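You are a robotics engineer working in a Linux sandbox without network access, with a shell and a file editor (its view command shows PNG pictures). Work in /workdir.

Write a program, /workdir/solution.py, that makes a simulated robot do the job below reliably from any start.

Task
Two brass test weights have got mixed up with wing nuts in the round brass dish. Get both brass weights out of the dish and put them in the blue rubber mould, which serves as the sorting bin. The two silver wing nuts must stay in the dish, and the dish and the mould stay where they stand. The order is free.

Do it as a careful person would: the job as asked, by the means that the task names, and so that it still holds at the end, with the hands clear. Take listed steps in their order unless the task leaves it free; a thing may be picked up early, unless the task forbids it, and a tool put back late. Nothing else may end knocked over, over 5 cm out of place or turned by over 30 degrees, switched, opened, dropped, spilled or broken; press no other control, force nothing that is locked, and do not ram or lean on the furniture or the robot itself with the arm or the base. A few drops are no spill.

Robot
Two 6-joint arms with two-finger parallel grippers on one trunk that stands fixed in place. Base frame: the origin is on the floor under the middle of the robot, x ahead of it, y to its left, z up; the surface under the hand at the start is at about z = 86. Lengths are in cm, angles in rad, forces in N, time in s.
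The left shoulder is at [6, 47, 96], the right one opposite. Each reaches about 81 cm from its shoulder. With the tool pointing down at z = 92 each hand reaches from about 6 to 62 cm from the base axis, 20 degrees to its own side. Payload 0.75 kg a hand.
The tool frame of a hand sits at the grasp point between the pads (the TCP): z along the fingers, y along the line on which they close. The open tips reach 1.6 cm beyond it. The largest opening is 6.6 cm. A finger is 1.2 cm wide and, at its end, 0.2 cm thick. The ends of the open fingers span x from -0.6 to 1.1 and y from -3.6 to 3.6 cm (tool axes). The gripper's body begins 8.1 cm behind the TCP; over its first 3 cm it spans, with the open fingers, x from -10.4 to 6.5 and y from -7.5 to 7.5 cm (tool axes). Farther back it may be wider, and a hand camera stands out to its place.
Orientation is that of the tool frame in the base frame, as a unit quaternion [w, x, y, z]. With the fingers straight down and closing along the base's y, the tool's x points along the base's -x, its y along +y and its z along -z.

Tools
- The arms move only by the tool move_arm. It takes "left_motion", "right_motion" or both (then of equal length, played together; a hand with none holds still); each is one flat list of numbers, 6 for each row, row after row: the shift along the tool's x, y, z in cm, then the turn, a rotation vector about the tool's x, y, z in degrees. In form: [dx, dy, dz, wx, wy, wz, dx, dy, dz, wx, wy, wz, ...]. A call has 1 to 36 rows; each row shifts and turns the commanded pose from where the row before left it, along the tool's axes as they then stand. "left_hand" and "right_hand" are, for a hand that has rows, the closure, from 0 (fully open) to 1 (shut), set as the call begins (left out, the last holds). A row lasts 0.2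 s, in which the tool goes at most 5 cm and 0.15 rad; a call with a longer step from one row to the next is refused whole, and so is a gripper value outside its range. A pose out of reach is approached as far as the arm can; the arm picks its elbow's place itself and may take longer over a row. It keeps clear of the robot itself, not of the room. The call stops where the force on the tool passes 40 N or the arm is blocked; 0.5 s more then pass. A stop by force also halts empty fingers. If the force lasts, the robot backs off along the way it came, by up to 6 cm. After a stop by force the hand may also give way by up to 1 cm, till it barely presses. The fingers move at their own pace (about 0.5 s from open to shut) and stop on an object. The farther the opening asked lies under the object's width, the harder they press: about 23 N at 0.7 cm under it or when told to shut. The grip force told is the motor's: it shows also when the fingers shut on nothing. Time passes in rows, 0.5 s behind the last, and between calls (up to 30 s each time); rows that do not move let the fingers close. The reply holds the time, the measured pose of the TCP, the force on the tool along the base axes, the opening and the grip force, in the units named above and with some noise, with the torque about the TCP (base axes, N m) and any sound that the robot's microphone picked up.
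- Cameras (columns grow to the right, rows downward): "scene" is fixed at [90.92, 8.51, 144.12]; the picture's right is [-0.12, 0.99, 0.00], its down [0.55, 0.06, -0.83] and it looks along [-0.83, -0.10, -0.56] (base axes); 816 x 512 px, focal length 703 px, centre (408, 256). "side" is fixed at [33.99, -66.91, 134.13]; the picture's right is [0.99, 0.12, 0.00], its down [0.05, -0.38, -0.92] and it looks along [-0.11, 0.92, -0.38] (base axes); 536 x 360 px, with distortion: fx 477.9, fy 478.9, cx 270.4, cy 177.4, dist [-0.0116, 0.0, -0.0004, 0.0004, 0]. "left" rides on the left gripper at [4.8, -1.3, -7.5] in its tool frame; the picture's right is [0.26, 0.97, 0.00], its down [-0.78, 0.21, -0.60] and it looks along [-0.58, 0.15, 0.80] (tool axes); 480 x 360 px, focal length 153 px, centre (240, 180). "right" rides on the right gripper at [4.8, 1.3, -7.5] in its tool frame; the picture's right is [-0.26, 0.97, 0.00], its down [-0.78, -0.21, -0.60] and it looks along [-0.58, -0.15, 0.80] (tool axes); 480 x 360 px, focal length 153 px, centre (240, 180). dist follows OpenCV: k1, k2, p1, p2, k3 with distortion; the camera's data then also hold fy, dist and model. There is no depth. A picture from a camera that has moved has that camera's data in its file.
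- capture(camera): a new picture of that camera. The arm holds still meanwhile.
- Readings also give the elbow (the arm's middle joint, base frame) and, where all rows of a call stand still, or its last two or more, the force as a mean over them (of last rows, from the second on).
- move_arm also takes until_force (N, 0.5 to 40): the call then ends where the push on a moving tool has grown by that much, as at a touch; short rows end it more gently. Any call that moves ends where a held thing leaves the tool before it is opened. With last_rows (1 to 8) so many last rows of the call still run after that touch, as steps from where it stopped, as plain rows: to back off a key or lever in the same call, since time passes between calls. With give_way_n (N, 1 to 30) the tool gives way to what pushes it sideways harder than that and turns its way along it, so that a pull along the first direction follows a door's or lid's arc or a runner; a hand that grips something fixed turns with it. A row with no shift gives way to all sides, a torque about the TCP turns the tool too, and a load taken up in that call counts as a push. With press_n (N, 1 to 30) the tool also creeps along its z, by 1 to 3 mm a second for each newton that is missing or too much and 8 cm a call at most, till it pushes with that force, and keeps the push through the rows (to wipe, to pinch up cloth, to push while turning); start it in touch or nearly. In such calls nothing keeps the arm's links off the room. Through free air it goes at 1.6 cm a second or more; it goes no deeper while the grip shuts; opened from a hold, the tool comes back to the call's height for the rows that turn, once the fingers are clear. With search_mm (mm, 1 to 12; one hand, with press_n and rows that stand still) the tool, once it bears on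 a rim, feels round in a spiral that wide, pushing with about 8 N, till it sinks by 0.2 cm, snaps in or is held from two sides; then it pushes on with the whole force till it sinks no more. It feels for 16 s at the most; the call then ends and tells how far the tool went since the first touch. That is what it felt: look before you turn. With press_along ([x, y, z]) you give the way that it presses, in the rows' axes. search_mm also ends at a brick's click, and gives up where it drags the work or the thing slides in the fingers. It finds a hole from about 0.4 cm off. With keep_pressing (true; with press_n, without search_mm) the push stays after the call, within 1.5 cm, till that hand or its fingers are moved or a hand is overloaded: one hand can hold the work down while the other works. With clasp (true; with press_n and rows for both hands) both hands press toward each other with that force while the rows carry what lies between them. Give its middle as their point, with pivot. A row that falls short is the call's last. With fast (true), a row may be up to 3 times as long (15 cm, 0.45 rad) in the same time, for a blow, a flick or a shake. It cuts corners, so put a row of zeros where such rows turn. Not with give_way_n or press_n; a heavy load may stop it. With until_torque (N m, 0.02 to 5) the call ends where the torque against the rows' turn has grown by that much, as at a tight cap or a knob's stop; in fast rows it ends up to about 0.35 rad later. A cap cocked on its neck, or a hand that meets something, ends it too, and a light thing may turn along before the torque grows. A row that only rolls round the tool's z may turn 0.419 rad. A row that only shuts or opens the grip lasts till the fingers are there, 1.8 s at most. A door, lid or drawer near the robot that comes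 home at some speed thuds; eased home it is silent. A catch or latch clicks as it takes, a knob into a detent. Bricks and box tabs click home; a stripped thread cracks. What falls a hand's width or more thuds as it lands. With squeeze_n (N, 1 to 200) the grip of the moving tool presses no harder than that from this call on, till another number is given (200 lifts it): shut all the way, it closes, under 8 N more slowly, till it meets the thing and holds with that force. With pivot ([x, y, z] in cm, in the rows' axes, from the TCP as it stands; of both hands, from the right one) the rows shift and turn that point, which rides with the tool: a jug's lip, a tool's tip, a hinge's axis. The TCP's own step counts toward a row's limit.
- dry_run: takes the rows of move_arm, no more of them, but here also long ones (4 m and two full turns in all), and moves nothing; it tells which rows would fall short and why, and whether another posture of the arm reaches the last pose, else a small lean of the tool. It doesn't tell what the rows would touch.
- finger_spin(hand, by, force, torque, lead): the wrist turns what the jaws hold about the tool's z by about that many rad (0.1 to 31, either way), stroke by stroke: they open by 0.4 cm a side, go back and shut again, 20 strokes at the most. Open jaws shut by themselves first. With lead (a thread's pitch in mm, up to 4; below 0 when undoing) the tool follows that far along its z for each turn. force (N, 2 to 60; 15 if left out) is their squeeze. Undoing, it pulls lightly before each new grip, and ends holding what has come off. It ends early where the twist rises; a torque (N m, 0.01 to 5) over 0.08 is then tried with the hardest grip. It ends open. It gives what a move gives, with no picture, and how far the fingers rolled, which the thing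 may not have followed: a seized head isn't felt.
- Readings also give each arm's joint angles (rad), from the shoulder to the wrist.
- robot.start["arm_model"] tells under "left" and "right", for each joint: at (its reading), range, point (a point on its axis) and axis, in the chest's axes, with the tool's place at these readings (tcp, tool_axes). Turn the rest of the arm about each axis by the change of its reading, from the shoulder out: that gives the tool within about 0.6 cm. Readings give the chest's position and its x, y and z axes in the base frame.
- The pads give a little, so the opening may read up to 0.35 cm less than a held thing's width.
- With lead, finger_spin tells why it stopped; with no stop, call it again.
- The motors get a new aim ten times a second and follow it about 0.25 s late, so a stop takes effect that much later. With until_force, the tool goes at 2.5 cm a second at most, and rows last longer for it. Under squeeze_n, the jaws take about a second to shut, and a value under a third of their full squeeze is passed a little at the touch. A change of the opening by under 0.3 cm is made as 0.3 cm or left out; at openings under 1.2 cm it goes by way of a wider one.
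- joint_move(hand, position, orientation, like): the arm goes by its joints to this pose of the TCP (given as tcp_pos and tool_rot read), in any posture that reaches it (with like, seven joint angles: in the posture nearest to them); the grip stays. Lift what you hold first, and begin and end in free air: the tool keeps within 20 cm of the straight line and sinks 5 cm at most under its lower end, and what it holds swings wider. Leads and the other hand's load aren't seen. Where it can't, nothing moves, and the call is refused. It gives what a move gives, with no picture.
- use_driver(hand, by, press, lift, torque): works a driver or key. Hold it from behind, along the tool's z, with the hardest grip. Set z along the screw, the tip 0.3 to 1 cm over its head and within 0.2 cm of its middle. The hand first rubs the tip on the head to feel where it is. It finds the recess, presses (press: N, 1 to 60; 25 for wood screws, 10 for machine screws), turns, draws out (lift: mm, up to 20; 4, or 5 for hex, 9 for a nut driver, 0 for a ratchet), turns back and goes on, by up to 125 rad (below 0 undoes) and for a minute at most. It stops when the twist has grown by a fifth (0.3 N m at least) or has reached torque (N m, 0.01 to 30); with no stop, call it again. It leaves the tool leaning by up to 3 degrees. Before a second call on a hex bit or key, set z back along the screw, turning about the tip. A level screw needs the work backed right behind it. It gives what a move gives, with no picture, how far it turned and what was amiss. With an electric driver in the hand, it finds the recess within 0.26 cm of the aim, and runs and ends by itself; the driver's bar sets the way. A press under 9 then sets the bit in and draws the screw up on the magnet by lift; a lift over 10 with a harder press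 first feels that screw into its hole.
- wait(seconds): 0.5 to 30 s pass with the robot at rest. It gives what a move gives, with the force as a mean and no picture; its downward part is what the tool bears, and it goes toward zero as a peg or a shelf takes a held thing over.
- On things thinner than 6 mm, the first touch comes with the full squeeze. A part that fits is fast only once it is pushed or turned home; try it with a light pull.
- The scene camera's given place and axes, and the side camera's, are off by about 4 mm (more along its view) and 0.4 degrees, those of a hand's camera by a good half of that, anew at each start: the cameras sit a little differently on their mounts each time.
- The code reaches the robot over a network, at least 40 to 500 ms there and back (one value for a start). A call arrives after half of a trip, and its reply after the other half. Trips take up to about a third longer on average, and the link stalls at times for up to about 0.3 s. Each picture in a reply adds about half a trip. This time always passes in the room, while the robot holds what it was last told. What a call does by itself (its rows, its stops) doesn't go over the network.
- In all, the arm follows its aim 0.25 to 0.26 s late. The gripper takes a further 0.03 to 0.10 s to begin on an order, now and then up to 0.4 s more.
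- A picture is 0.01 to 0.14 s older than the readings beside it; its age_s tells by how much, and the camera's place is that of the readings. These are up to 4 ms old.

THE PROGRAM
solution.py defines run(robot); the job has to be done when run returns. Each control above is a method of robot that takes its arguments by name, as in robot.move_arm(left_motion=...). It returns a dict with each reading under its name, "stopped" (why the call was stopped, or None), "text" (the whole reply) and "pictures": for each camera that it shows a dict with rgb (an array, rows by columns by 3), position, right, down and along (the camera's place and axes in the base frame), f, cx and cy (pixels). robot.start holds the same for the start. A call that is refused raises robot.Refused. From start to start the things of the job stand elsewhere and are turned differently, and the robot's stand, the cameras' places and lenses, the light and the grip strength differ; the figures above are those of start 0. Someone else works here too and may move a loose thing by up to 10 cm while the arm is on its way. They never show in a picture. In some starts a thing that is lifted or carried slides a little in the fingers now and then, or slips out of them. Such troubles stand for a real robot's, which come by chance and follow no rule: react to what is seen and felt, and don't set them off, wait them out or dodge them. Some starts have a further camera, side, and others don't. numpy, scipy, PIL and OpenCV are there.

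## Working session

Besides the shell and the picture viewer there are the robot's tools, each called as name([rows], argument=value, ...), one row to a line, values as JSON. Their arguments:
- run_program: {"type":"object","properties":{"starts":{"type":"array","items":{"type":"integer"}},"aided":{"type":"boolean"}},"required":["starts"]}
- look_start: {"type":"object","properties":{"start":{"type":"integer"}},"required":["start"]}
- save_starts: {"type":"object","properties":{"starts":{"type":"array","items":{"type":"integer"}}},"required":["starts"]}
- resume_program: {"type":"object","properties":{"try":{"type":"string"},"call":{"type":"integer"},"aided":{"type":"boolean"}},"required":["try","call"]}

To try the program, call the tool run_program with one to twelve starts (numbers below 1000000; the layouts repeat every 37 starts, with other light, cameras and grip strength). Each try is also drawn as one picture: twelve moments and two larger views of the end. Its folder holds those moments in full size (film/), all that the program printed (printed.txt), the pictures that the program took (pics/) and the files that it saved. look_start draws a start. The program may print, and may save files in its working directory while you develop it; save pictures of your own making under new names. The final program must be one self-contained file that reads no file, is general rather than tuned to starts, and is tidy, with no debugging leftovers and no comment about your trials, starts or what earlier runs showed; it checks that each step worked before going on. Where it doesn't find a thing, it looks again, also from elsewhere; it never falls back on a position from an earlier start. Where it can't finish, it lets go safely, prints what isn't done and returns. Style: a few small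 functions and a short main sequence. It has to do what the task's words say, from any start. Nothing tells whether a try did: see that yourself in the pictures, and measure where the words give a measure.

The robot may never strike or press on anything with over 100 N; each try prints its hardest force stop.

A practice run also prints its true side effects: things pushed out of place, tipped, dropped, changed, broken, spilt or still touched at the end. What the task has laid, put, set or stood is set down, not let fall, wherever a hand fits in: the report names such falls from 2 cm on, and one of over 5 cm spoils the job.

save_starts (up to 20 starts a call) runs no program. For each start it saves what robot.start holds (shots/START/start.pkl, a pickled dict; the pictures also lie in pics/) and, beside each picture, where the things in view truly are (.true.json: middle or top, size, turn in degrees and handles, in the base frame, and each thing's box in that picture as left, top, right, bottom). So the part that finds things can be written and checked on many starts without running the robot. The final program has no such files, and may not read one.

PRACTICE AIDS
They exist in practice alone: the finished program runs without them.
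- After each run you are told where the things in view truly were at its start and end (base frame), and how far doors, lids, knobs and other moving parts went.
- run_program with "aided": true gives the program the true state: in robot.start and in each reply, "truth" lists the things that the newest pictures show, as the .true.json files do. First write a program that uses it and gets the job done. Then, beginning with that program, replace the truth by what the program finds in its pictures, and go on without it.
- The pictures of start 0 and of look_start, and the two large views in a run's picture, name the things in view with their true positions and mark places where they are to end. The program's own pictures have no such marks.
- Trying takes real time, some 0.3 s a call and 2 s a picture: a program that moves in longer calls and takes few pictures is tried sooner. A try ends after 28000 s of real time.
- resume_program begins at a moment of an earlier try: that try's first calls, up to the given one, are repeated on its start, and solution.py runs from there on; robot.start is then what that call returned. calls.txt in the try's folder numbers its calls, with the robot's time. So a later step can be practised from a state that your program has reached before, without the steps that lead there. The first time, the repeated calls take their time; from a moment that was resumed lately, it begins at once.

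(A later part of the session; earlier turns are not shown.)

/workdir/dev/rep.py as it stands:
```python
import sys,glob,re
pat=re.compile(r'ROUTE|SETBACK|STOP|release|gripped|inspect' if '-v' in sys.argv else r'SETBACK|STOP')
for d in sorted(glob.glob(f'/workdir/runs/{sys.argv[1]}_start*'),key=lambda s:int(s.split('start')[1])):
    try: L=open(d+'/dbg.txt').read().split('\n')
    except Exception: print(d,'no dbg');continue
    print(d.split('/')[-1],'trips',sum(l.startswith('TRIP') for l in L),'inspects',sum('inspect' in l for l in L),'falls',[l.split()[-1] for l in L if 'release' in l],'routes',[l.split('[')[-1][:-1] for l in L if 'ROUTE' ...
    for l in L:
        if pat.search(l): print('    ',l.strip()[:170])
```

run_program(starts=[32,24,25,26,16,19,22,29])

```text
start 32: the program ran to its end; ended at 688 s after 394 calls; force stops 0; side effects: none; picture: runs/014_start32/film.png
truly, at the start (base frame, cm): middle test weight middle [63.3, -5.1, 88.0], turned 5.0 degrees; soap mould middle [49.9, 10.9, 88.5], turned -43.0 degrees; large test weight middle [58.7, -9.5, 88.2], turned 5.0 degrees; vice crank middle [32.4, -56.1, 94.3], turned to 0.0 degrees (shut 0.0, open 360.0); bench vice jaw middle [43.7, -55.1, 94.3], slid to 0.0 (shut 0.0, open 5.6); mounting block middle [47.4, -78.8, 87.5], turned 19.0 degrees; diesel generator fuel cock middle [26.7, -79.1, 82.0], turned to -0.0 degrees (shut 0.0, open 90.0); diesel injector middle [41.7, 29.1, 92.5], turned 5.0 degrees; diesel generator tank lid middle [13.4, -91.5, 94.7], turned to -0.0 degrees (shut 0.0, open 100.0); diesel injector middle [41.3, 33.1, 92.5], turned 5.0 degrees; mounting block middle [55.4, -78.1, 87.5], turned 12.0 degrees; diesel injector middle [40.9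, 37.1, 92.5], turned 5.0 degrees; injector rack middle [41.1, 35.1, 88.0], turned 5.0 degrees; diesel injector middle [40.6, 41.0, 92.5], turned 5.0 degrees; wing nut middle [58.3, -5.0, 87.2], turned 5.0 degrees; diesel generator ignition switch middle [17.1, -65.5, 69.5], turned to 0.0 degrees (shut 0.0, open 70.0)
truly, at the end (base frame, cm): middle test weight middle [59.4, -7.6, 88.0], turned -83.0 degrees; soap mould middle [49.9, 10.9, 88.5], turned -43.0 degrees; large test weight middle [58.0, -9.6, 88.2], turned 7.0 degrees; diesel injector middle [41.7, 29.1, 92.5], turned 5.0 degrees; diesel injector middle [41.4, 33.2, 92.5], turned 7.0 degrees; wing nut middle [58.5, -4.5, 87.2], turned 4.0 degrees; diesel injector middle [40.9, 37.1, 92.5], turned 5.0 degrees; injector rack middle [41.1, 35.1, 88.0], turned 5.0 degrees; brass dish middle [61.1, -6.7, 88.9], turned 5.0 degrees; vice crank middle [32.4, -56.1, 94.3], turned to 0.0 degrees (shut 0.0, open 360.0); injector tester pump lever middle [68.0, 29.5, 109.9], turned to -0.0 degrees (shut 0.0, open 40.0); diesel injector middle [40.6, 41.0, 92.5], turned 5.0 degrees; workshop rag middle [45.3, -31.5, 86.1], its own corners [[39.0, -41.4, 86.1], [53.6, -39.5, 86.1], [51.4, -22.0, 86.1], [36.8, -23.9, 86.2]], 100% lying open; wing nut middle [64.0, -9.1, 87.2], turned 8.0 degrees; battery charger switch middle [69.9, -6.5, 90.5], turned to -0.0 degrees (shut 0.0, open 70.0); bench vice jaw middle [43.7, -55.1, 94.3], slid to 0.0 (shut 0.0, open 5.6)
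truly, parts that move: vice crank turns from 0 (shut) to 360 (open) degrees: 0 at the start, 0 to 0 on the way, 0 at the end; bench vice jaw slides from 0 (shut) to 56 (open) mm: 0 at the start, 0 to 0 on the way, 0 at the end; diesel generator fuel cock turns from 0 (shut) to 90 (open) degrees: -0 at the start, -0 to -0 on the way, -0 at the end; diesel generator tank lid turns from 0 (shut) to 100 (open) degrees: -0 at the start, -0 to -0 on the way, -0 at the end; diesel generator ignition switch turns from 0 (shut) to 70 (open) degrees: 0 at the start, 0 to 0 on the way, 0 at the end; blow booth door turns from 0 (shut) to 105 (open) degrees: 0 at the start, 0 to 0 on the way, 0 at the end; injector tester pump lever turns from 0 (shut) to 40 (open) degrees: -0 at the start, -0 to -0 on the way, -0 at the end; battery charger switch turns from 0 (shut) to 70 (open) degrees: -0 at the start, -0 to -0 on the way, -0 at the end
Looking again: the weight slipped out.
Looking again: the weight slipped out.
Looking again: the weight slipped out.
Looking again: the left arm cannot rise.
Looking again: the small weight is no longer where it was.
Looking again: the large weight is no longer where it was.
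Looking again: the large weight is no longer where it was.
Looking again: the large weight is no longer where it was.
Looking again: the left arm cannot rise.
Looking again: the left arm cannot rise.
Looking again: the left arm cannot rise.
Looking again: the left arm cannot rise.
Not seen in the mould: the large and the small weight.

start 24: the program ran to its end; ended at 215 s after 140 calls; force stops 0; side effects: none; picture: runs/014_start24/film.png
truly, at the start (base frame, cm): middle test weight middle [46.3, 8.0, 88.0], turned 6.0 degrees; soap mould middle [48.1, 22.1, 88.5], turned 176.0 degrees; large test weight middle [41.7, 3.5, 88.2], turned 6.0 degrees; diesel injector middle [42.2, 33.3, 92.5], turned 6.0 degrees; diesel injector middle [41.8, 37.3, 92.5], turned 6.0 degrees; diesel injector middle [41.4, 41.2, 92.5], turned 6.0 degrees; diesel injector middle [41.0, 45.2, 92.5], turned 6.0 degrees; injector rack middle [41.6, 39.3, 88.0], turned 6.0 degrees; wing nut middle [41.3, 8.0, 87.2], turned 6.0 degrees; brass dish middle [44.0, 5.7, 88.9], turned 6.0 degrees; wing nut middle [46.7, 3.5, 87.2], turned 6.0 degrees; injector tester pump lever middle [68.5, 33.9, 109.9], turned to -0.0 degrees (shut 0.0, open 40.0); rusty pipe nipple middle [38.6, 58.8, 87.3], turned 96.0 degrees; workshop rag middle [46.6, -27.2, 86.1], its own corners [[40.3, -37.3, 86.1], [54.9, -35.2, 86.1], [52.6, -17.7, 86.1], [38.0, -19.8, 86.2]], 100% lying open; pressure pipe union middle [73.1, 39.9, 108.0], turned to 85.0 degrees (shut 0.0, open 85.0); rusty coach bolt middle [37.5, 64.5, 86.9], turned 96.0 degrees
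truly, at the end (base frame, cm): middle test weight middle [50.0, 21.3, 88.1], turned -98.0 degrees; soap mould middle [48.1, 22.1, 88.5], turned 176.0 degrees; large test weight middle [46.0, 22.0, 88.3], turned -4.0 degrees; diesel injector middle [42.2, 33.3, 92.5], turned 6.0 degrees; diesel injector middle [41.8, 37.3, 92.5], turned 6.0 degrees; diesel injector middle [41.4, 41.2, 92.5], turned 6.0 degrees; vice crank middle [33.8, -52.0, 94.3], turned to 0.0 degrees (shut 0.0, open 360.0); diesel injector middle [41.0, 45.2, 92.5], turned 6.0 degrees; injector rack middle [41.6, 39.3, 88.0], turned 6.0 degrees; bench vice jaw middle [45.2, -50.9, 94.3], slid to 0.0 (shut 0.0, open 5.6); workshop rag middle [46.6, -27.2, 86.1], its own corners [[40.3, -37.3, 86.1], [54.9, -35.2, 86.1], [52.6, -17.7, 86.1], [38.0, -19.8, 86.2]], 100% lying open; rusty pipe nipple middle [38.6, 58.8, 87.3], turned 96.0 degrees; wing nut middle [41.3, 8.0, 87.2], turned 6.0 degrees; brass dish middle [44.0, 5.7, 88.9], turned 6.0 degrees; rusty coach bolt middle [37.5, 64.5, 86.9], turned 96.0 degrees; wing nut middle [46.8, 3.5, 87.2], turned 6.0 degrees
truly, parts that move: injector tester pump lever turns from 0 (shut) to 40 (open) degrees: -0 at the start, -0 to -0 on the way, -0 at the end; pressure pipe union turns from 0 (shut) to 85 (open) degrees: 85 at the start, 85 to 85 on the way, 85 at the end; vice crank turns from 0 (shut) to 360 (open) degrees: 0 at the start, 0 to 0 on the way, 0 at the end; bench vice jaw slides from 0 (shut) to 56 (open) mm: 0 at the start, 0 to 0 on the way, 0 at the end; battery charger switch turns from 0 (shut) to 70 (open) degrees: -0 at the start, -0 to -0 on the way, -0 at the end; blow booth door turns from 0 (shut) to 105 (open) degrees: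 0 at the start, 0 to 0 on the way, 0 at the end
Looking again: the weight slipped out.
Looking again: the large weight is no longer where it was.
Looking again: the weight slipped out.
Both weights are in the mould.

start 25: the program ran to its end; ended at 117 s after 69 calls; force stops 0; side effects: none; picture: runs/014_start25/film.png
truly, at the start (base frame, cm): middle test weight middle [47.3, 3.4, 88.0], turned 2.0 degrees; soap mould middle [47.1, 18.1, 88.5], turned 145.0 degrees; large test weight middle [42.5, -0.7, 88.2], turned 2.0 degrees; diesel injector middle [44.8, 29.2, 92.5], turned 2.0 degrees; diesel injector middle [44.7, 33.2, 92.5], turned 2.0 degrees; diesel injector middle [44.5, 37.2, 92.5], turned 2.0 degrees; wing nut middle [42.3, 3.8, 87.2], turned 2.0 degrees; brass dish middle [44.9, 1.4, 88.9], turned 2.0 degrees; injector rack middle [44.6, 35.2, 88.0], turned 2.0 degrees; wing nut middle [47.5, -1.0, 87.2], turned 2.0 degrees; diesel injector middle [44.4, 41.2, 92.5], turned 2.0 degrees; workshop rag middle [45.4, -31.5, 86.1], its own corners [[38.5, -41.1, 86.1], [53.2, -39.9, 86.1], [52.0, -22.3, 86.1], [37.3, -23.5, 86.2]], 100% lying open; injector tester pump lever middle [71.1, 28.2, 109.9], turned to -0.0 degrees (shut 0.0, open 40.0); rusty pipe nipple middle [42.8, 54.9, 87.3], turned 92.0 degrees
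truly, at the end (base frame, cm): middle test weight middle [44.9, 18.3, 88.1], turned 47.0 degrees; soap mould middle [47.1, 18.1, 88.5], turned 145.0 degrees; large test weight middle [49.1, 18.0, 88.3], turned 154.0 degrees; diesel injector middle [44.7, 33.2, 92.5], turned 2.0 degrees; diesel injector middle [44.5, 37.2, 92.5], turned 2.0 degrees; diesel injector middle [44.8, 29.2, 92.5], turned 2.0 degrees; diesel injector middle [44.4, 41.2, 92.5], turned 2.0 degrees; vice crank middle [31.2, -55.4, 94.3], turned to 0.0 degrees (shut 0.0, open 360.0); injector rack middle [44.6, 35.2, 88.0], turned 2.0 degrees; workshop rag middle [45.4, -31.5, 86.1], its own corners [[38.5, -41.1, 86.1], [53.2, -39.9, 86.1], [52.0, -22.3, 86.1], [37.3, -23.5, 86.2]], 100% lying open; bench vice jaw middle [42.6, -55.0, 94.3], slid to 0.0 (shut 0.0, open 5.6); rusty pipe nipple middle [42.8, 54.9, 87.3], turned 92.0 degrees; rusty coach bolt middle [42.0, 60.6, 86.9], turned 92.0 degrees; wing nut middle [42.3, 3.8, 87.2], turned 2.0 degrees; brass dish middle [44.9, 1.4, 88.9], turned 2.0 degrees; blow booth door middle [66.4, -33.2, 97.7], turned to 0.0 degrees (shut 0.0, open 105.0)
truly, parts that move: injector tester pump lever turns from 0 (shut) to 40 (open) degrees: -0 at the start, -0 to -0 on the way, -0 at the end; vice crank turns from 0 (shut) to 360 (open) degrees: 0 at the start, 0 to 0 on the way, 0 at the end; bench vice jaw slides from 0 (shut) to 56 (open) mm: 0 at the start, 0 to 0 on the way, 0 at the end; blow booth door turns from 0 (shut) to 105 (open) degrees: 0 at the start, 0 to 0 on the way, 0 at the end; battery charger switch turns from 0 (shut) to 70 (open) degrees: -0 at the start, -0 to -0 on the way, -0 at the end; pressure pipe union turns from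 0 (shut) to 85 (open) degrees: 85 at the start, 85 to 85 on the way, 85 at the end
Both weights are in the mould.

start 26: the program ran to its end; ended at 140 s after 72 calls; force stops 0; side effects: none; picture: runs/014_start26/film.png
truly, at the start (base frame, cm): middle test weight middle [42.0, -1.6, 88.0], turned 4.0 degrees; soap mould middle [33.6, 11.3, 88.5], turned -169.0 degrees; large test weight middle [37.2, -5.9, 88.2], turned 4.0 degrees; diesel injector middle [38.9, 23.6, 92.5], turned 4.0 degrees; brass dish middle [39.6, -3.7, 88.9], turned 4.0 degrees; wing nut middle [36.9, -1.4, 87.2], turned 4.0 degrees; diesel injector middle [38.6, 27.6, 92.5], turned 4.0 degrees; wing nut middle [42.2, -6.0, 87.2], turned 4.0 degrees; diesel injector middle [38.4, 31.6, 92.5], turned 4.0 degrees; injector rack middle [38.5, 29.6, 88.0], turned 4.0 degrees; diesel injector middle [38.1, 35.6, 92.5], turned 4.0 degrees; workshop rag middle [40.9, -37.0, 86.1], its own corners [[34.2, -46.8, 86.1], [48.9, -45.3, 86.1], [47.3, -27.7, 86.1], [32.6, -29.2, 86.2]], 100% lying open; injector tester pump lever middle [65.2, 23.2, 109.9], turned to -0.0 degrees (shut 0.0, open 40.0); battery charger switch middle [66.1, -12.8, 90.5], turned to -0.0 degrees (shut 0.0, open 70.0)
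truly, at the end (base frame, cm): middle test weight middle [31.9, 11.8, 88.1], turned 33.0 degrees; soap mould middle [33.6, 11.3, 88.5], turned -169.0 degrees; large test weight middle [35.4, 10.3, 88.3], turned 47.0 degrees; diesel injector middle [38.4, 31.6, 92.5], turned 4.0 degrees; diesel injector middle [38.1, 35.6, 92.5], turned 4.0 degrees; diesel injector middle [38.6, 27.6, 92.5], turned 4.0 degrees; diesel injector middle [38.9, 23.6, 92.5], turned 4.0 degrees; injector rack middle [38.5, 29.6, 88.0], turned 4.0 degrees; workshop rag middle [40.9, -37.0, 86.1], its own corners [[34.2, -46.8, 86.1], [48.9, -45.3, 86.1], [47.3, -27.7, 86.1], [32.6, -29.2, 86.2]], 100% lying open; rusty pipe nipple middle [36.3, 49.3, 87.3], turned 94.0 degrees; vice crank middle [27.2, -61.3, 94.3], turned to 0.0 degrees (shut 0.0, open 360.0); rusty coach bolt middle [35.4, 55.0, 86.9], turned 94.0 degrees; bench vice jaw middle [38.6, -60.6, 94.3], slid to 0.0 (shut 0.0, open 5.6); rusty hinge strap middle [35.5, 61.5, 86.4], turned 94.0 degrees; wing nut middle [42.2, -6.0, 87.2], turned 4.0 degrees; brass dish middle [39.6, -3.7, 88.9], turned 4.0 degrees
truly, parts that move: injector tester pump lever turns from 0 (shut) to 40 (open) degrees: -0 at the start, -0 to -0 on the way, -0 at the end; battery charger switch turns from 0 (shut) to 70 (open) degrees: -0 at the start, -0 to -0 on the way, -0 at the end; vice crank turns from 0 (shut) to 360 (open) degrees: 0 at the start, 0 to 0 on the way, 0 at the end; bench vice jaw slides from 0 (shut) to 56 (open) mm: 0 at the start, 0 to 0 on the way, 0 at the end; blow booth door turns from 0 (shut) to 105 (open) degrees: 0 at the start, 0 to 0 on the way, 0 at the end; pressure pipe union turns from 0 (shut) to 85 (open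) degrees: 85 at the start, 85 to 85 on the way, 85 at the end
Both weights are in the mould.

start 16: the program ran to its end; ended at 233 s after 129 calls; force stops 0; side effects: none; picture: runs/014_start16/film.png
truly, at the start (base frame, cm): middle test weight middle [58.7, -5.5, 88.0], turned 2.0 degrees; soap mould middle [47.3, 19.3, 88.5], turned 9.0 degrees; large test weight middle [53.9, -9.8, 88.2], turned 2.0 degrees; diesel injector middle [48.7, 30.1, 92.5], turned 2.0 degrees; diesel injector middle [48.5, 34.1, 92.5], turned 2.0 degrees; diesel injector middle [48.3, 38.1, 92.5], turned 2.0 degrees; injector rack middle [48.4, 36.1, 88.0], turned 2.0 degrees; diesel injector middle [48.2, 42.0, 92.5], turned 2.0 degrees; wing nut middle [53.7, -5.3, 87.2], turned 2.0 degrees; brass dish middle [56.3, -7.6, 88.9], turned 2.0 degrees; workshop rag middle [49.5, -30.6, 86.1], its own corners [[42.7, -40.3, 86.1], [57.4, -39.0, 86.1], [56.1, -21.4, 86.1], [41.4, -22.7, 86.2]], 100% lying open; wing nut middle [58.9, -10.0, 87.2], turned 2.0 degrees
truly, at the end (base frame, cm): middle test weight middle [45.0, 20.4, 88.1], turned -33.0 degrees; soap mould middle [47.3, 19.3, 88.5], turned 9.0 degrees; large test weight middle [49.3, 18.4, 88.3], turned -48.0 degrees; vice crank middle [35.4, -54.6, 94.3], turned to 0.0 degrees (shut 0.0, open 360.0); diesel injector middle [48.5, 34.1, 92.5], turned 2.0 degrees; diesel injector middle [48.3, 38.1, 92.5], turned 2.0 degrees; diesel injector middle [48.7, 30.1, 92.5], turned 2.0 degrees; diesel injector middle [48.2, 42.0, 92.5], turned 2.0 degrees; injector rack middle [48.4, 36.1, 88.0], turned 2.0 degrees; workshop rag middle [49.5, -30.6, 86.1], its own corners [[42.7, -40.3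, 86.1], [57.4, -39.0, 86.1], [56.1, -21.4, 86.1], [41.4, -22.7, 86.2]], 100% lying open; bench vice jaw middle [46.7, -54.1, 94.3], slid to 0.0 (shut 0.0, open 5.6); rusty pipe nipple middle [46.6, 55.8, 87.3], turned 92.0 degrees; rusty coach bolt middle [45.8, 61.5, 86.9], turned 93.0 degrees
truly, parts that move: vice crank turns from 0 (shut) to 360 (open) degrees: 0 at the start, 0 to 0 on the way, 0 at the end; bench vice jaw slides from 0 (shut) to 56 (open) mm: 0 at the start, 0 to 0 on the way, 0 at the end; battery charger switch turns from 0 (shut) to 70 (open) degrees: -0 at the start, -0 to -0 on the way, -0 at the end; blow booth door turns from 0 (shut) to 105 (open) degrees: 0 at the start, 0 to 0 on the way, 0 at the end; injector tester pump lever turns from 0 (shut) to 40 (open) degrees: -0 at the start, -0 to -0 on the way, -0 at the end; pressure pipe union turns from 0 (shut) to 85 (open) degrees: 85 at the start, 85 to 85 on the way, 85 at the end
Both weights are in the mould.

start 19: the program ran to its end; ended at 212 s after 132 calls; force stops 0; side effects: none; picture: runs/014_start19/film.png
truly, at the start (base frame, cm): middle test weight middle [57.9, -5.4, 88.0], turned -1.0 degrees; soap mould middle [59.0, 6.5, 88.5], turned -164.0 degrees; large test weight middle [52.9, -9.3, 88.2], turned -1.0 degrees; diesel injector middle [51.6, 30.7, 92.5], turned -1.0 degrees; wing nut middle [52.9, -4.8, 87.2], turned -1.0 degrees; brass dish middle [55.4, -7.4, 88.9], turned -1.0 degrees; diesel injector middle [51.7, 34.7, 92.5], turned -1.0 degrees; workshop rag middle [49.1, -30.0, 86.1], its own corners [[41.8, -39.2, 86.1], [56.5, -38.8, 86.1], [56.2, -21.1, 86.1], [41.4, -21.6, 86.2]], 100% lying open; wing nut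 middle [57.9, -9.9, 87.2], turned -1.0 degrees; diesel injector middle [51.7, 38.7, 92.5], turned -1.0 degrees; injector rack middle [51.7, 36.7, 88.0], turned -1.0 degrees; diesel injector middle [51.8, 42.7, 92.5], turned -1.0 degrees
truly, at the end (base frame, cm): middle test weight middle [61.9, 6.0, 88.1], turned 49.0 degrees; soap mould middle [59.0, 6.5, 88.5], turned -164.0 degrees; large test weight middle [57.5, 5.9, 88.3], turned 74.0 degrees; vice crank middle [33.7, -53.1, 94.3], turned to 0.0 degrees (shut 0.0, open 360.0); diesel injector middle [51.7, 34.7, 92.5], turned -1.0 degrees; diesel injector middle [51.6, 30.7, 92.5], turned -1.0 degrees; diesel injector middle [51.7, 38.7, 92.5], turned -1.0 degrees; bench vice jaw middle [45.1, -53.3, 94.3], slid to 0.0 (shut 0.0, open 5.6); diesel injector middle [51.8, 42.7, 92.5], turned -1.0 degrees; workshop rag middle [49.1, -30.0, 86.1], its own corners [[41.8, -39.2, 86.1], [56.5, -38.8, 86.1], [56.2, -21.1, 86.1], [41.4, -21.6, 86.2]], 100% lying open; injector rack middle [51.7, 36.7, 88.0], turned -1.0 degrees; rusty pipe nipple middle [50.9, 56.5, 87.3], turned 89.0 degrees; rusty coach bolt middle [50.4, 62.2, 86.9], turned 90.0 degrees; brass dish middle [55.2, -7.5, 88.9], turned -1.0 degrees; wing nut middle [52.7, -5.0, 87.2], turned -1.0 degrees
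truly, parts that move: vice crank turns from 0 (shut) to 360 (open) degrees: 0 at the start, 0 to 0 on the way, 0 at the end; bench vice jaw slides from 0 (shut) to 56 (open) mm: 0 at the start, 0 to 0 on the way, 0 at the end; battery charger switch turns from 0 (shut) to 70 (open) degrees: -0 at the start, -0 to -0 on the way, -0 at the end; blow booth door turns from 0 (shut) to 105 (open) degrees: 0 at the start, 0 to 0 on the way, 0 at the end; injector tester pump lever turns from 0 (shut) to 40 (open) degrees: -0 at the start, -0 to -0 on the way, -0 at the end; pressure pipe union turns from 0 (shut) to 85 (open) degrees: 85 at the start, 85 to 85 on the way, 85 at the end
Both weights are in the mould.

start 22: the program ran to its end; ended at 98 s after 65 calls; force stops 0; side effects: none; picture: runs/014_start22/film.png
truly, at the start (base frame, cm): middle test weight middle [50.2, -23.7, 88.0], turned -2.0 degrees; soap mould middle [45.9, -8.4, 88.5], turned 91.0 degrees; large test weight middle [45.0, -27.4, 88.2], turned -2.0 degrees; rusty coach bolt middle [42.7, 44.2, 86.9], turned 88.0 degrees; rusty hinge strap middle [43.5, 50.7, 86.4], turned 88.0 degrees; rusty pipe nipple middle [43.0, 38.5, 87.3], turned 88.0 degrees; workshop rag middle [38.6, -47.8, 86.1], its own corners [[30.9, -56.9, 86.1], [45.7, -56.9, 86.1], [45.9, -39.2, 86.1], [31.1, -39.2, 86.2]], 100% lying open; diesel injector middle [43.4, 24.7, 92.5], turned -2.0 degrees; brass dish middle [47.6, -25.6, 88.9], turned -2.0 degrees; wing nut middle [50.0, -28.2, 87.2], turned -2.0 degrees; blow booth door middle [59.4, -51.2, 97.7], turned to 0.0 degrees (shut 0.0, open 105.0); diesel injector middle [43.2, 20.7, 92.5], turned -2.0 degrees; wire wheel switch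 middle [66.3, 35.7, 90.8], turned to 0.0 degrees (shut 0.0, open 70.0); diesel injector middle [43.1, 16.7, 92.5], turned -2.0 degrees; wire wheel brush middle [73.3, 46.4, 100.0], turned to -0.0 degrees (shut 0.0, open 360.0); bench vice jaw middle [33.8, -71.0, 94.3], slid to 0.0 (shut 0.0, open 5.6)
truly, at the end (base frame, cm): middle test weight middle [47.1, -6.2, 88.1], turned -28.0 degrees; soap mould middle [45.9, -8.4, 88.5], turned 91.0 degrees; large test weight middle [44.7, -10.1, 88.3], turned -33.0 degrees; diesel injector middle [43.4, 24.7, 92.5], turned -2.0 degrees; diesel injector middle [43.2, 20.7, 92.5], turned -2.0 degrees; rusty pipe nipple middle [43.0, 38.5, 87.3], turned 88.0 degrees; diesel injector middle [43.1, 16.7, 92.5], turned -2.0 degrees; rusty coach bolt middle [42.7, 44.2, 86.9], turned 88.0 degrees; workshop rag middle [38.6, -47.8, 86.1], its own corners [[30.9, -56.9, 86.1], [45.7, -56.9, 86.1], [45.9, -39.2, 86.1], [31.1, -39.2, 86.2]], 100% lying open; diesel injector middle [42.9, 12.7, 92.5], turned -2.0 degrees; injector rack middle [43.2, 18.7, 88.0], turned -2.0 degrees; brass dish middle [47.6, -25.6, 88.9], turned -2.0 degrees; wing nut middle [50.0, -28.2, 87.2], turned -2.0 degrees; rusty hinge strap middle [43.5, 50.7, 86.4], turned 88.0 degrees; vice crank middle [22.5, -70.5, 94.3], turned to 0.0 degrees (shut 0.0, open 360.0); blow booth door middle [59.4, -51.2, 97.7], turned to 0.0 degrees (shut 0.0, open 105.0)
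truly, parts that move: blow booth door turns from 0 (shut) to 105 (open) degrees: 0 at the start, 0 to 0 on the way, 0 at the end; wire wheel switch turns from 0 (shut) to 70 (open) degrees: 0 at the start, 0 to 0 on the way, 0 at the end; wire wheel brush turns from 0 (shut) to 360 (open) degrees: -0 at the start, -0 to -0 on the way, -0 at the end; bench vice jaw slides from 0 (shut) to 56 (open) mm: 0 at the start, 0 to 0 on the way, 0 at the end; vice crank turns from 0 (shut) to 360 (open) degrees: 0 at the start, 0 to 0 on the way, 0 at the end; battery charger switch turns from 0 (shut) to 70 (open) degrees: -0 at the start, -0 to -0 on the way, -0 at the end; injector tester pump lever turns from 0 (shut) to 40 (open) degrees: -0 at the start, -0 to -0 on the way, -0 at the end; pressure pipe union turns from 0 (shut) to 85 (open) degrees: 85 at the start, 85 to 85 on the way, 85 at the end
Both weights are in the mould.

start 29: the program ran to its end; ended at 151 s after 92 calls; force stops 0; side effects: none; picture: runs/014_start29/film.png
truly, at the start (base frame, cm): middle test weight middle [46.8, -25.4, 88.0], turned -6.0 degrees; soap mould middle [50.4, -9.2, 88.5], turned -9.0 degrees; large test weight middle [41.4, -28.8, 88.2], turned -6.0 degrees; brass dish middle [44.1, -27.1, 88.9], turned -6.0 degrees; workshop rag middle [36.9, -49.1, 86.1], its own corners [[28.7, -57.7, 86.1], [43.4, -58.6, 86.1], [44.7, -41.0, 86.1], [30.0, -40.0, 86.2]], 100% lying open; wing nut middle [41.9, -24.4, 87.2], turned -6.0 degrees; wing nut middle [46.4, -29.9, 87.2], turned -6.0 degrees; rusty coach bolt middle [46.9, 42.5, 86.9], turned 84.0 degrees; rusty hinge strap middle [48.1, 48.9, 86.4], turned 84.0 degrees; rusty pipe nipple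 middle [46.8, 36.7, 87.3], turned 84.0 degrees; blow booth door middle [57.4, -53.9, 97.7], turned to 0.0 degrees (shut 0.0, open 105.0); diesel injector middle [46.4, 22.9, 92.5], turned -6.0 degrees; diesel injector middle [45.9, 18.9, 92.5], turned -6.0 degrees; bench vice jaw middle [30.7, -71.9, 94.3], slid to 0.0 (shut 0.0, open 5.6); vice crank middle [19.4, -70.7, 94.3], turned to 0.0 degrees (shut 0.0, open 360.0); diesel injector middle [45.5, 15.0, 92.5], turned -6.0 degrees
truly, at the end (base frame, cm): middle test weight middle [51.0, -7.8, 88.1], turned 51.0 degrees; soap mould middle [50.4, -9.2, 88.5], turned -9.0 degrees; large test weight middle [48.3, -10.1, 88.3], turned 36.0 degrees; wing nut middle [41.9, -24.4, 87.2], turned -6.0 degrees; brass dish middle [44.1, -27.1, 88.9], turned -6.0 degrees; diesel injector middle [46.4, 22.9, 92.5], turned -6.0 degrees; workshop rag middle [36.9, -49.1, 86.1], its own corners [[28.7, -57.7, 86.1], [43.4, -58.6, 86.1], [44.7, -41.0, 86.1], [30.0, -40.0, 86.2]], 100% lying open; diesel injector middle [45.9, 18.9, 92.5], turned -6.0 degrees; wing nut middle [46.4, -29.9, 87.2], turned -6.0 degrees; rusty pipe nipple middle [46.8, 36.7, 87.3], turned 84.0 degrees; diesel injector middle [45.5, 15.0, 92.5], turned -6.0 degrees; rusty coach bolt middle [46.9, 42.5, 86.9], turned 84.0 degrees; injector rack middle [45.7, 17.0, 88.0], turned -6.0 degrees; diesel injector middle [45.1, 11.0, 92.5], turned -6.0 degrees; rusty hinge strap middle [48.1, 48.9, 86.4], turned 84.0 degrees; blow booth door middle [57.4, -53.9, 97.7], turned to 0.0 degrees (shut 0.0, open 105.0)
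truly, parts that move: blow booth door turns from 0 (shut) to 105 (open) degrees: 0 at the start, 0 to 0 on the way, 0 at the end; bench vice jaw slides from 0 (shut) to 56 (open) mm: 0 at the start, 0 to 0 on the way, 0 at the end; vice crank turns from 0 (shut) to 360 (open) degrees: 0 at the start, 0 to 0 on the way, 0 at the end; battery charger switch turns from 0 (shut) to 70 (open) degrees: -0 at the start, -0 to -0 on the way, -0 at the end; injector tester pump lever turns from 0 (shut) to 40 (open) degrees: -0 at the start, -0 to -0 on the way, -0 at the end; pressure pipe union turns from 0 (shut) to 85 (open) degrees: 85 at the start, 85 to 85 on the way, 85 at the end
Looking again: the weight slipped out.
Both weights are in the mould.
```

```bash
cd /workdir; python3 dev/rep.py 014; cut -c1-260 runs/014_start32/dbg.txt | grep -v "err \[" | head -120
```

```text
014_start16 trips 4 inspects 5 falls ['0.01', '0.46', '0.50', '-0.16'] routes ['55.7, 40.5, 59.9, 17.2', '0.9, 28.7', '52.1, 31.6, 56.9, 8.1', '1.2, 30.1']
014_start19 trips 4 inspects 5 falls ['0.32', '0.35', '0.38', '1.03'] routes ['49.8, 25.9, 59.9, 19.7', '6.4, 19.6', '69.8, 24.6, 80.1, 17.4', '7.9, 29.6']
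014_start22 trips 2 inspects 3 falls ['0.51', '0.66'] routes ['581.8, 0.8', '538.8, 1.4']
014_start24 trips 5 inspects 10 falls ['0.21', '0.41'] routes ['2.0, 50.1', '2.0, 47.3', '8.9, 59.4, 17.4, 35.4', '2.7, 45.8', '2.9, 45.2']
     STOP 58.30579334567906 stopped in row 7 (left hand): the held thing left the tool; the commanded pose is now the measured one [-4.7, 5.5, -1.6] 33.9
     SETBACK the weight slipped out
     SETBACK the large weight is no longer where it was
     STOP 58.49766912226263 stopped in row 5 (left hand): the held thing left the tool; the commanded pose is now the measured one [-7.2, 9.0, -3.1] 149.6
     SETBACK the weight slipped out
014_start25 trips 2 inspects 3 falls ['0.28', '0.56'] routes ['3.3, 34.8', '4.6, 25.8']
014_start26 trips 2 inspects 3 falls ['0.37', '1.12'] routes ['2.6, 5.9', '5.0, 4.6']
014_start29 trips 3 inspects 6 falls ['0.29', '0.15'] routes ['505.0, 2.2', '470.9, 1.4', '412.9, 1.4']
     STOP 44.55326388556088 stopped in row 7 (right hand): the held thing left the tool; the commanded pose is now the measured one [6.7, 3.8, 3.5] 73.8
     SETBACK the weight slipped out
014_start32 trips 7 inspects 61 falls [] routes ['103.0, 18.8, 106.3, 17.8', '134.5, 14.7, 137.8, 14.7', '149.3, 27.6, 147.7, 18.6', '5.4, 991.6', '7.9, 1162.8']
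     STOP 58.69883762328794 stopped in row 5 (right hand): the held thing left the tool; the commanded pose is now the measured one [-18.8, -11.9, -2.6] 61.2
     SETBACK the weight slipped out
     STOP 57.36182451540899 stopped in row 5 (right hand): the held thing left the tool; the commanded pose is now the measured one [15.3, 11.3, 5.1] 111.5
     SETBACK the weight slipped out
     STOP 58.68169766127908 stopped in row 7 (right hand): the held thing left the tool; the commanded pose is now the measured one [10.4, 9.5, 4.2] 172.6
     SETBACK the weight slipped out
     SETBACK the left arm cannot rise
     SETBACK the small weight is no longer where it was
     SETBACK the large weight is no longer where it was
     SETBACK the large weight is no longer where it was
     SETBACK the large weight is no longer where it was
     SETBACK the left arm cannot rise
     SETBACK the left arm cannot rise
     SETBACK the left arm cannot rise
     SETBACK the left arm cannot rise
      dish [60.46 -8.06] level 0.16 [-0.1 -0.1] score 0.96
      mould [49.05 10.29  2.4 ] level 0.21 [0. 0.] score 0.95
  inspect dish [60.46 -8.06 86.4 ] right 0.0 missing ['large', 'small']
      dish [61.09 -7.72] level -0.40 [-3.5 -1.5] score 1.03
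      weights [0.55, 0.36, 0.4, 0.39] large [58.63 -9.89 87.63] [-0. -0.  1.]
      weights [0.4, 0.39] small [61.99 -6.73 87.44] [-0. -0.  1.]
  inspect mould [49.05 10.29 86.5 ] left 0.0 missing ['small']
      mould [50.14 10.85  2.32] level 0.15 [-0.9 -0.4] score 1.07
      weights [0.33, 0.24] small [48.48 10.13 87.55] [-0. -0.  1.]
      weights [0.92, 0.58] small [35.46 31.38 87.04] [0. 0. 1.]
  inspect None [35.46 31.38 87.04] left 0.0 missing ['small']
      mould [49.11  9.24  2.29] level 0.21 [-1.3 -1.4] score 0.79
      weights [0.45, 0.45] small [41.78 36.28 87.11] [-0.5   0.87 -0.03]
      weights [0.28, 0.4] small [ 29.46 -28.13  87.1 ] [-0.16  0.99  0.01]
TRIP large [58.63 -9.89 87.63] [-0. -0.  1.]
    trip right to None cost 18.8: [ 5. 21.] [1.44 0.6  0.75] gap 0.06 tall 0.0 stretch 58.6 pos [58.72 -9.81 90.04] -> [-11.  37.] [ 1.2   1.19  0.86 -1.95] gap 0.67 tall 0.0 stretch 58.5 pos [49.73  7.08 91.59]
    handover [39. -2. 86.] cost 0.1 room 8.5 gap 11.3
    trip left to None cost 1.7: [11. 12.] [1.7  1.4  0.42] gap 1.41 tall 0.0 stretch 56.9 pos [39.05 -2.05 88.75] -> [83.  9.] [ 1.2   0.24 -1.7   0.91] gap 0.64 tall 0.0 stretch 57.4 pos [47.49 10.22 89.56]
    trip right to None cost 6.3: [14. 34.] [1.69 1.28 0.52] gap 1.44 tall 0.0 stretch 45.2 pos [38.83 -2.42 88.84] -> [-11.  40.] [ 1.19  1.24  1.69 -0.74] gap 0.60 tall 0.0 stretch 58.4 pos [50.39  8.14 90.65]
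    trip right to [39. -2. 86.] cost 12.1: [ 6. 21.] [0.96 1.06 0.75] gap -0.03 tall 0.0 stretch 58.7 pos [58.74 -9.8  89.58] -> [-1. 19.] [ 1.2   0.32  4.5  -4.5 ] gap 0.72 tall 0.0 stretch 50.6 pos [39.11 -1.86 89.55]
    ROUTE right [39. -2. 86.] [103.0, 18.8, 106.3, 17.8]
    at +6.5: [ 57.59 -11.16  96.14] stretch 58.70 t 47.4
      dish [61.17 -7.81] level -0.69 [-3.7 -2. ] score 1.12
      track large by [ 0.09  0.09 -0.12] axis [-0.01 -0.    1.  ] score 0.83
    trip right to [39. -2. 86.] cost 13.1: [ 4. 21.] [1.07 0.94 0.74] gap -0.06 tall 0.0 stretch 58.7 pos [58.89 -9.81 89.59] -> [ 6. 18.] [ 1.2   0.33  4.36 -4.3 ] gap 0.73 tall 0.0 stretch 50.9 pos [39.09 -1.84 89.7 ]
    at +3.0: [ 58.29 -10.64  92.45] stretch 58.70 t 51.2
      dish [61.07 -7.88] level -0.61 [-3.7 -1.6] score 0.99
      track large by [ 0.21  0.15 -0.13] axis [-0.01 -0.    1.  ] score 0.84
    at +1.0: [ 58.85 -10.    90.1 ] stretch 58.73 t 55.1
      dish [60.89 -7.78] level -0.73 [-3.2 -1.9] score 0.83
      hidden
    at +0.0: [58.94 -9.7  89.55] stretch 58.77 t 57.4
      dish [60.86 -7.83] level -0.71 [-3.4 -1.9] score 0.86
      hidden
    miss [ 0.16 -0.02  0.11]
    gripped 2.48 span 2.57 held [1.   0.14 1.95] [-0.36 -0.01 -0.93]
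    STOP 58.69883762328794 stopped in row 5 (right hand): the held thing left the tool; the commanded pose is now the measured one [-18.8, -11.9, -2.6] 61.2
SETBACK the weight slipped out
      dish [60.3  -8.15] level 0.17 [-0.1 -0. ] score 0.92
      mould [49.05 10.29  2.4 ] level 0.21 [0. 0.] score 0.95
  inspect dish [60.3  -8.15 86.4 ] right 0.0 missing ['large', 'small']
      dish [61.19 -7.87] level -0.58 [-3.7 -2.3] score 1.02
      weights [0.67, 0.38, 0.77, 0.57] small [63.53 -5.83 87.45] [-0. -0.  1.]
      weights [0.67, 0.38] large [ 58.15 -10.71  87.65] [-0. -0.  1.]
TRIP small [63.53 -5.83 87.45] [-0. -0.  1.]
    trip right to None cost 14.7: [-16.  51.] [0.96 1.1  0.47] gap 0.15 tall 0.0 stretch 55.4 pos [62.64 -6.14 88.78] -> [-6. 44.] [ 1.18  1.35  2.17 -0.15] gap 0.47 tall 0.0 stretch 58.6 pos [50.64  9.51 90.46]
    handover [39. -2. 86.] cost 0.1 room 8.5 gap 12.1
    trip left to None cost 1.4: [-3. 13.] [1.66 1.44 0.38] gap 0.96 tall 0.0 stretch 56.6 pos [39.01 -2.02 88.3 ] -> [85. 12.] [ 1.2   0.3  -0.1   2.02] gap 0.70 tall 0.0 stretch 56.9 pos [48.97 12.33 89.11]
    trip right to None cost 8.2: [-10.  36.] [1.68 1.13 0.62] gap 1.24 tall 0.0 stretch 44.2 pos [38.68 -2.31 88.63] -> [-6. 44.] [ 1.2   1.35  2.01 -0.35] gap 0.52 tall 0.0 stretch 58.6 pos [50.68  9.52 90.54]
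    trip right to [39. -2. 86.] cost 9.3: [-13.  49.] [1.12 1.47 0.2 ] gap 0.17 tall 0.0 stretch 55.4 pos [62.53 -6.23 88.23] -> [ 1. 44.] [ 1.2   0.32 -0.09 -1.71] gap 0.72 tall 0.0 stretch 41.0 pos [38.39 -2.87 88.32]
    ROUTE right [39. -2. 86.] [134.5, 14.7, 137.8, 14.7]
    at +6.5: [62.7  -5.96 94.89] stretch 56.53 t 91.5
      dish [61.04 -8.31] level -0.29 [-5.1 -2.5] score 1.07
      track small by [ 0.06  0.13 -0.11] axis [-0.  0.  1.] score 0.97
    trip right to [39. -2. 86.] cost 10.1: [-15.  48.] [1.04 1.56 0.24] gap 0.11 tall 0.0 stretch 55.2 pos [62.47 -6.48 88.07] -> [ 2. 43.] [ 1.2   0.31 -0.53 -2.71] gap 0.71 tall 0.0 stretch 41.0 pos [38.42 -2.85 88.26]
    at +3.0: [62.57 -6.34 91.15] stretch 55.77 t 94.8
      track small by [ 0.12  0.01 -0.01] axis [-0.01  0.    1.  ] score 1.11
    at +1.0: [62.8  -6.64 89.15] stretch 55.50 t 98.6
      hidden
    at +0.0: [62.94 -6.46 88.65] stretch 55.43 t 102.2
      hidden
    miss [0.35 0.01 0.59]
    gripped 2.06 span 2.20 held [0.55 0.11 1.4 ] [-0.75  0.01 -0.66]
    set down right at [39. -2. 86.] cost 2.4: [ 0. 44.] [ 1.2   0.32 -1.77  2.31] gap 0.72 tall 0.0 stretch 41.2 pos [38.63 -2.52 88.85]
    STOP 57.36182451540899 stopped in row 5 (right hand): the held thing left the tool; the commanded pose is now the measured one [15.3, 11.3, 5.1] 111.5
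SETBACK the weight slipped out
      dish [60.14 -7.78] level 0.17 [-0.2  0.1] score 0.95
      mould [49.13 10.21  2.4 ] level 0.20 [-0. -0.] score 0.95
  inspect dish [60.14 -7.78 86.4 ] right 0.0 missing ['large', 'small']
      dish [61.18 -7.51] level -0.58 [-4.  -2.1] score 1.03
      weights [0.53, 0.48, 0.6, 0.75] small [63.28 -7.07 87.5 ] [0.99 0.09 0.12]
      weights [0.53, 0.32] large [ 57.91 -10.17  87.64] [-0.  0.  1.]
  inspect dish [61.18 -7.51 86.4 ] right 0.0 missing ['large']
      dish [61.11 -7.48] level -0.58 [-3.8 -1.8] score 1.08
      weights [0.52, 0.43, 0.59, 0.75] small [63.22 -7.04 87.5 ] [0.99 0.1  0.11]
      weights [0.52, 0.32] large [ 57.82 -10.16  87.65] [-0.  0.  1.]
  inspect mould [49.13 10.21 86.5 ] left 0.0 missing ['large']
      mould [50.09 10.8   2.31] level 0.13 [-1.2 -0.4] score 1.09
      weights [0.33, 0.41] large [48.65 10.05 87.8 ] [0.73 0.68 0.02]
      weights [0.02, -0.02] large [45.03 23.2  87.25] [-0. -0.  1.]
      weights [0.49, 0.49] large [34.63 40.65 87.24] [0. 0. 1.]
      weights [0.43, 0.45] large [42.08 30.91 87.29] [ 0.95 -0.32  0.  ]
TRIP small [63.22 -7.04 87.5 ] [0.99 0.1  0.11]
    trip right to None cost 27.6: [-38.  50.] [0.81 0.87 0.51] gap -0.03 tall 0.0 stretch 58.0 pos [62.33 -6.99 88.35] -> [-10.  45.] [1.2  1.67 2.14 0.13] gap 0.07 tall 0.0 stretch 58.7 pos [51.19  9.8  90.18]
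    handover [39. -2. 86.] cost 0.1 room 8.5 gap 13.1
    trip left to None cost 1.3: [ 3. 12.] [1.69 1.5  0.39] gap 0.90 tall 0.0 stretch 56.5 pos [39.02 -2.03 88.24] -> [80. 12.] [1.2  0.3  0.07 2.1 ] gap 0.70 tall 0.0 stretch 56.9 pos [50.19 12.92 89.04]
    trip right to None cost 9.8: [-5. 39.] [1.69 1.1  0.7 ] gap 1.31 tall 0.0 stretch 43.1 pos [38.7  -2.35 88.69] -> [-10.  47.] [ 1.2   1.41  1.99 -0.58] gap 0.45 tall 0.0 stretch 58.6 pos [51.65  9.83 90.66]
    trip right to [39. -2. 86.] cost 13.3: [-34.  42.] [0.8  1.32 0.2 ] gap 0.01 tall 0.0 stretch 58.6 pos [62.3  -7.06 87.81] -> [ 9. 35.] [1.2  0.6  2.74 4.5 ] gap 0.73 tall 0.0 stretch 43.3 pos [38.31 -3.44 88.13]
    ROUTE right [39. -2. 86.] [149.3, 27.6, 147.7, 18.6]
    at +6.5: [61.5  -7.72 94.63] stretch 58.59 t 158.5
      dish [60.86 -7.5 ] level -0.05 [-4.4 -1.8] score 1.11
      track small by [ 0.21  0.1  -0.13] axis [0.98 0.15 0.11] score 0.89
    trip right to [39. -2. 86.] cost 22.3: [-22.  36.] [0.91 1.38 0.22] gap -0.48 tall 0.0 stretch 58.5 pos [62.43 -7.14 87.71] -> [-13.  29.] [1.2  0.59 3.45 3.73] gap 0.71 tall 0.0 stretch 45.1 pos [37.87 -2.89 88.12]
    at +3.0: [62.06 -7.31 90.66] stretch 58.56 t 162.8
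      track small by [0.29 0.06 0.06] axis [0.98 0.16 0.07] score 0.92
    at +1.0: [62.62 -7.13 88.68] stretch 58.79 t 164.6
      track small by [-0.08 -0.03  0.09] axis [0.99 0.16 0.06] score 1.02
    at +0.0: [62.75 -7.04 88.08] stretch 58.70 t 167.9
      hidden
    miss [0.11 0.06 0.21]
    gripped 2.1 span 2.35 held [-0.19 -0.03  0.83] [-0.83 -0.08  0.55]
    STOP 58.68169766127908 stopped in row 7 (right hand): the held thing left the tool; the commanded pose is now the measured one [10.4, 9.5, 4.2] 172.6
SETBACK the weight slipped out
      dish [60.63 -7.24] level 0.13 [-0.  -0.2] score 0.95
      mould [49.05 10.29  2.4 ] level 0.21 [0. 0.] score 0.95
  inspect dish [60.63 -7.24 86.4 ] right 0.0 missing ['large', 'small']
      dish [61.22 -7.26] level -0.54 [-3.8 -1.9] score 1.07
      weights [0.5, 0.34, 0.36, 0.48] large [ 57.87 -10.    87.65] [-0.  0.  1.]
      weights [0.19, 0.38, 0.18, 0.31] large [ 72.37 -12.11  87.3 ] [ 0.03  1.   -0.01]
  inspect dish [61.22 -7.26 86.4 ] right 0.0 missing ['large', 'small']
      dish [61.27 -7.28] level -0.61 [-3.8 -2.2] score 1.11
      weights [0.45, 0.36, 0.37, 0.48] small [59.2  -8.49 87.5 ] [ 0.75 -0.66  0.12]
      weights [0.18, 0.38, 0.17, 0.31] large [ 72.3  -12.11  87.3 ] [ 0.03  1.   -0.02]
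  inspect mould [49.05 10.29 86.5 ] left 0.0 missing ['large', 'small']
      mould [50.08 10.74  2.32] level 0.14 [-1.4 -0.2] score 1.08
      weights [0.33, 0.33, 0.27, 0.3] large [48.31 10.36 87.75] [-0. -0.  1.]
      weights [0.02, 0.0, 0.01, 0.0] large [44.86 23.04 87.25] [-0. -0.  1.]
      weights [0.49, 0.49, 0.92, 0.57] small [35.45 31.38 87.04] [0. 0. 1.]
      weights [0.49, 0.49] large [34.63 40.65 87.24] [0. 0. 1.]
  inspect None [35.45 31.38 87.04] left 0.0 missing ['large', 'small']
```

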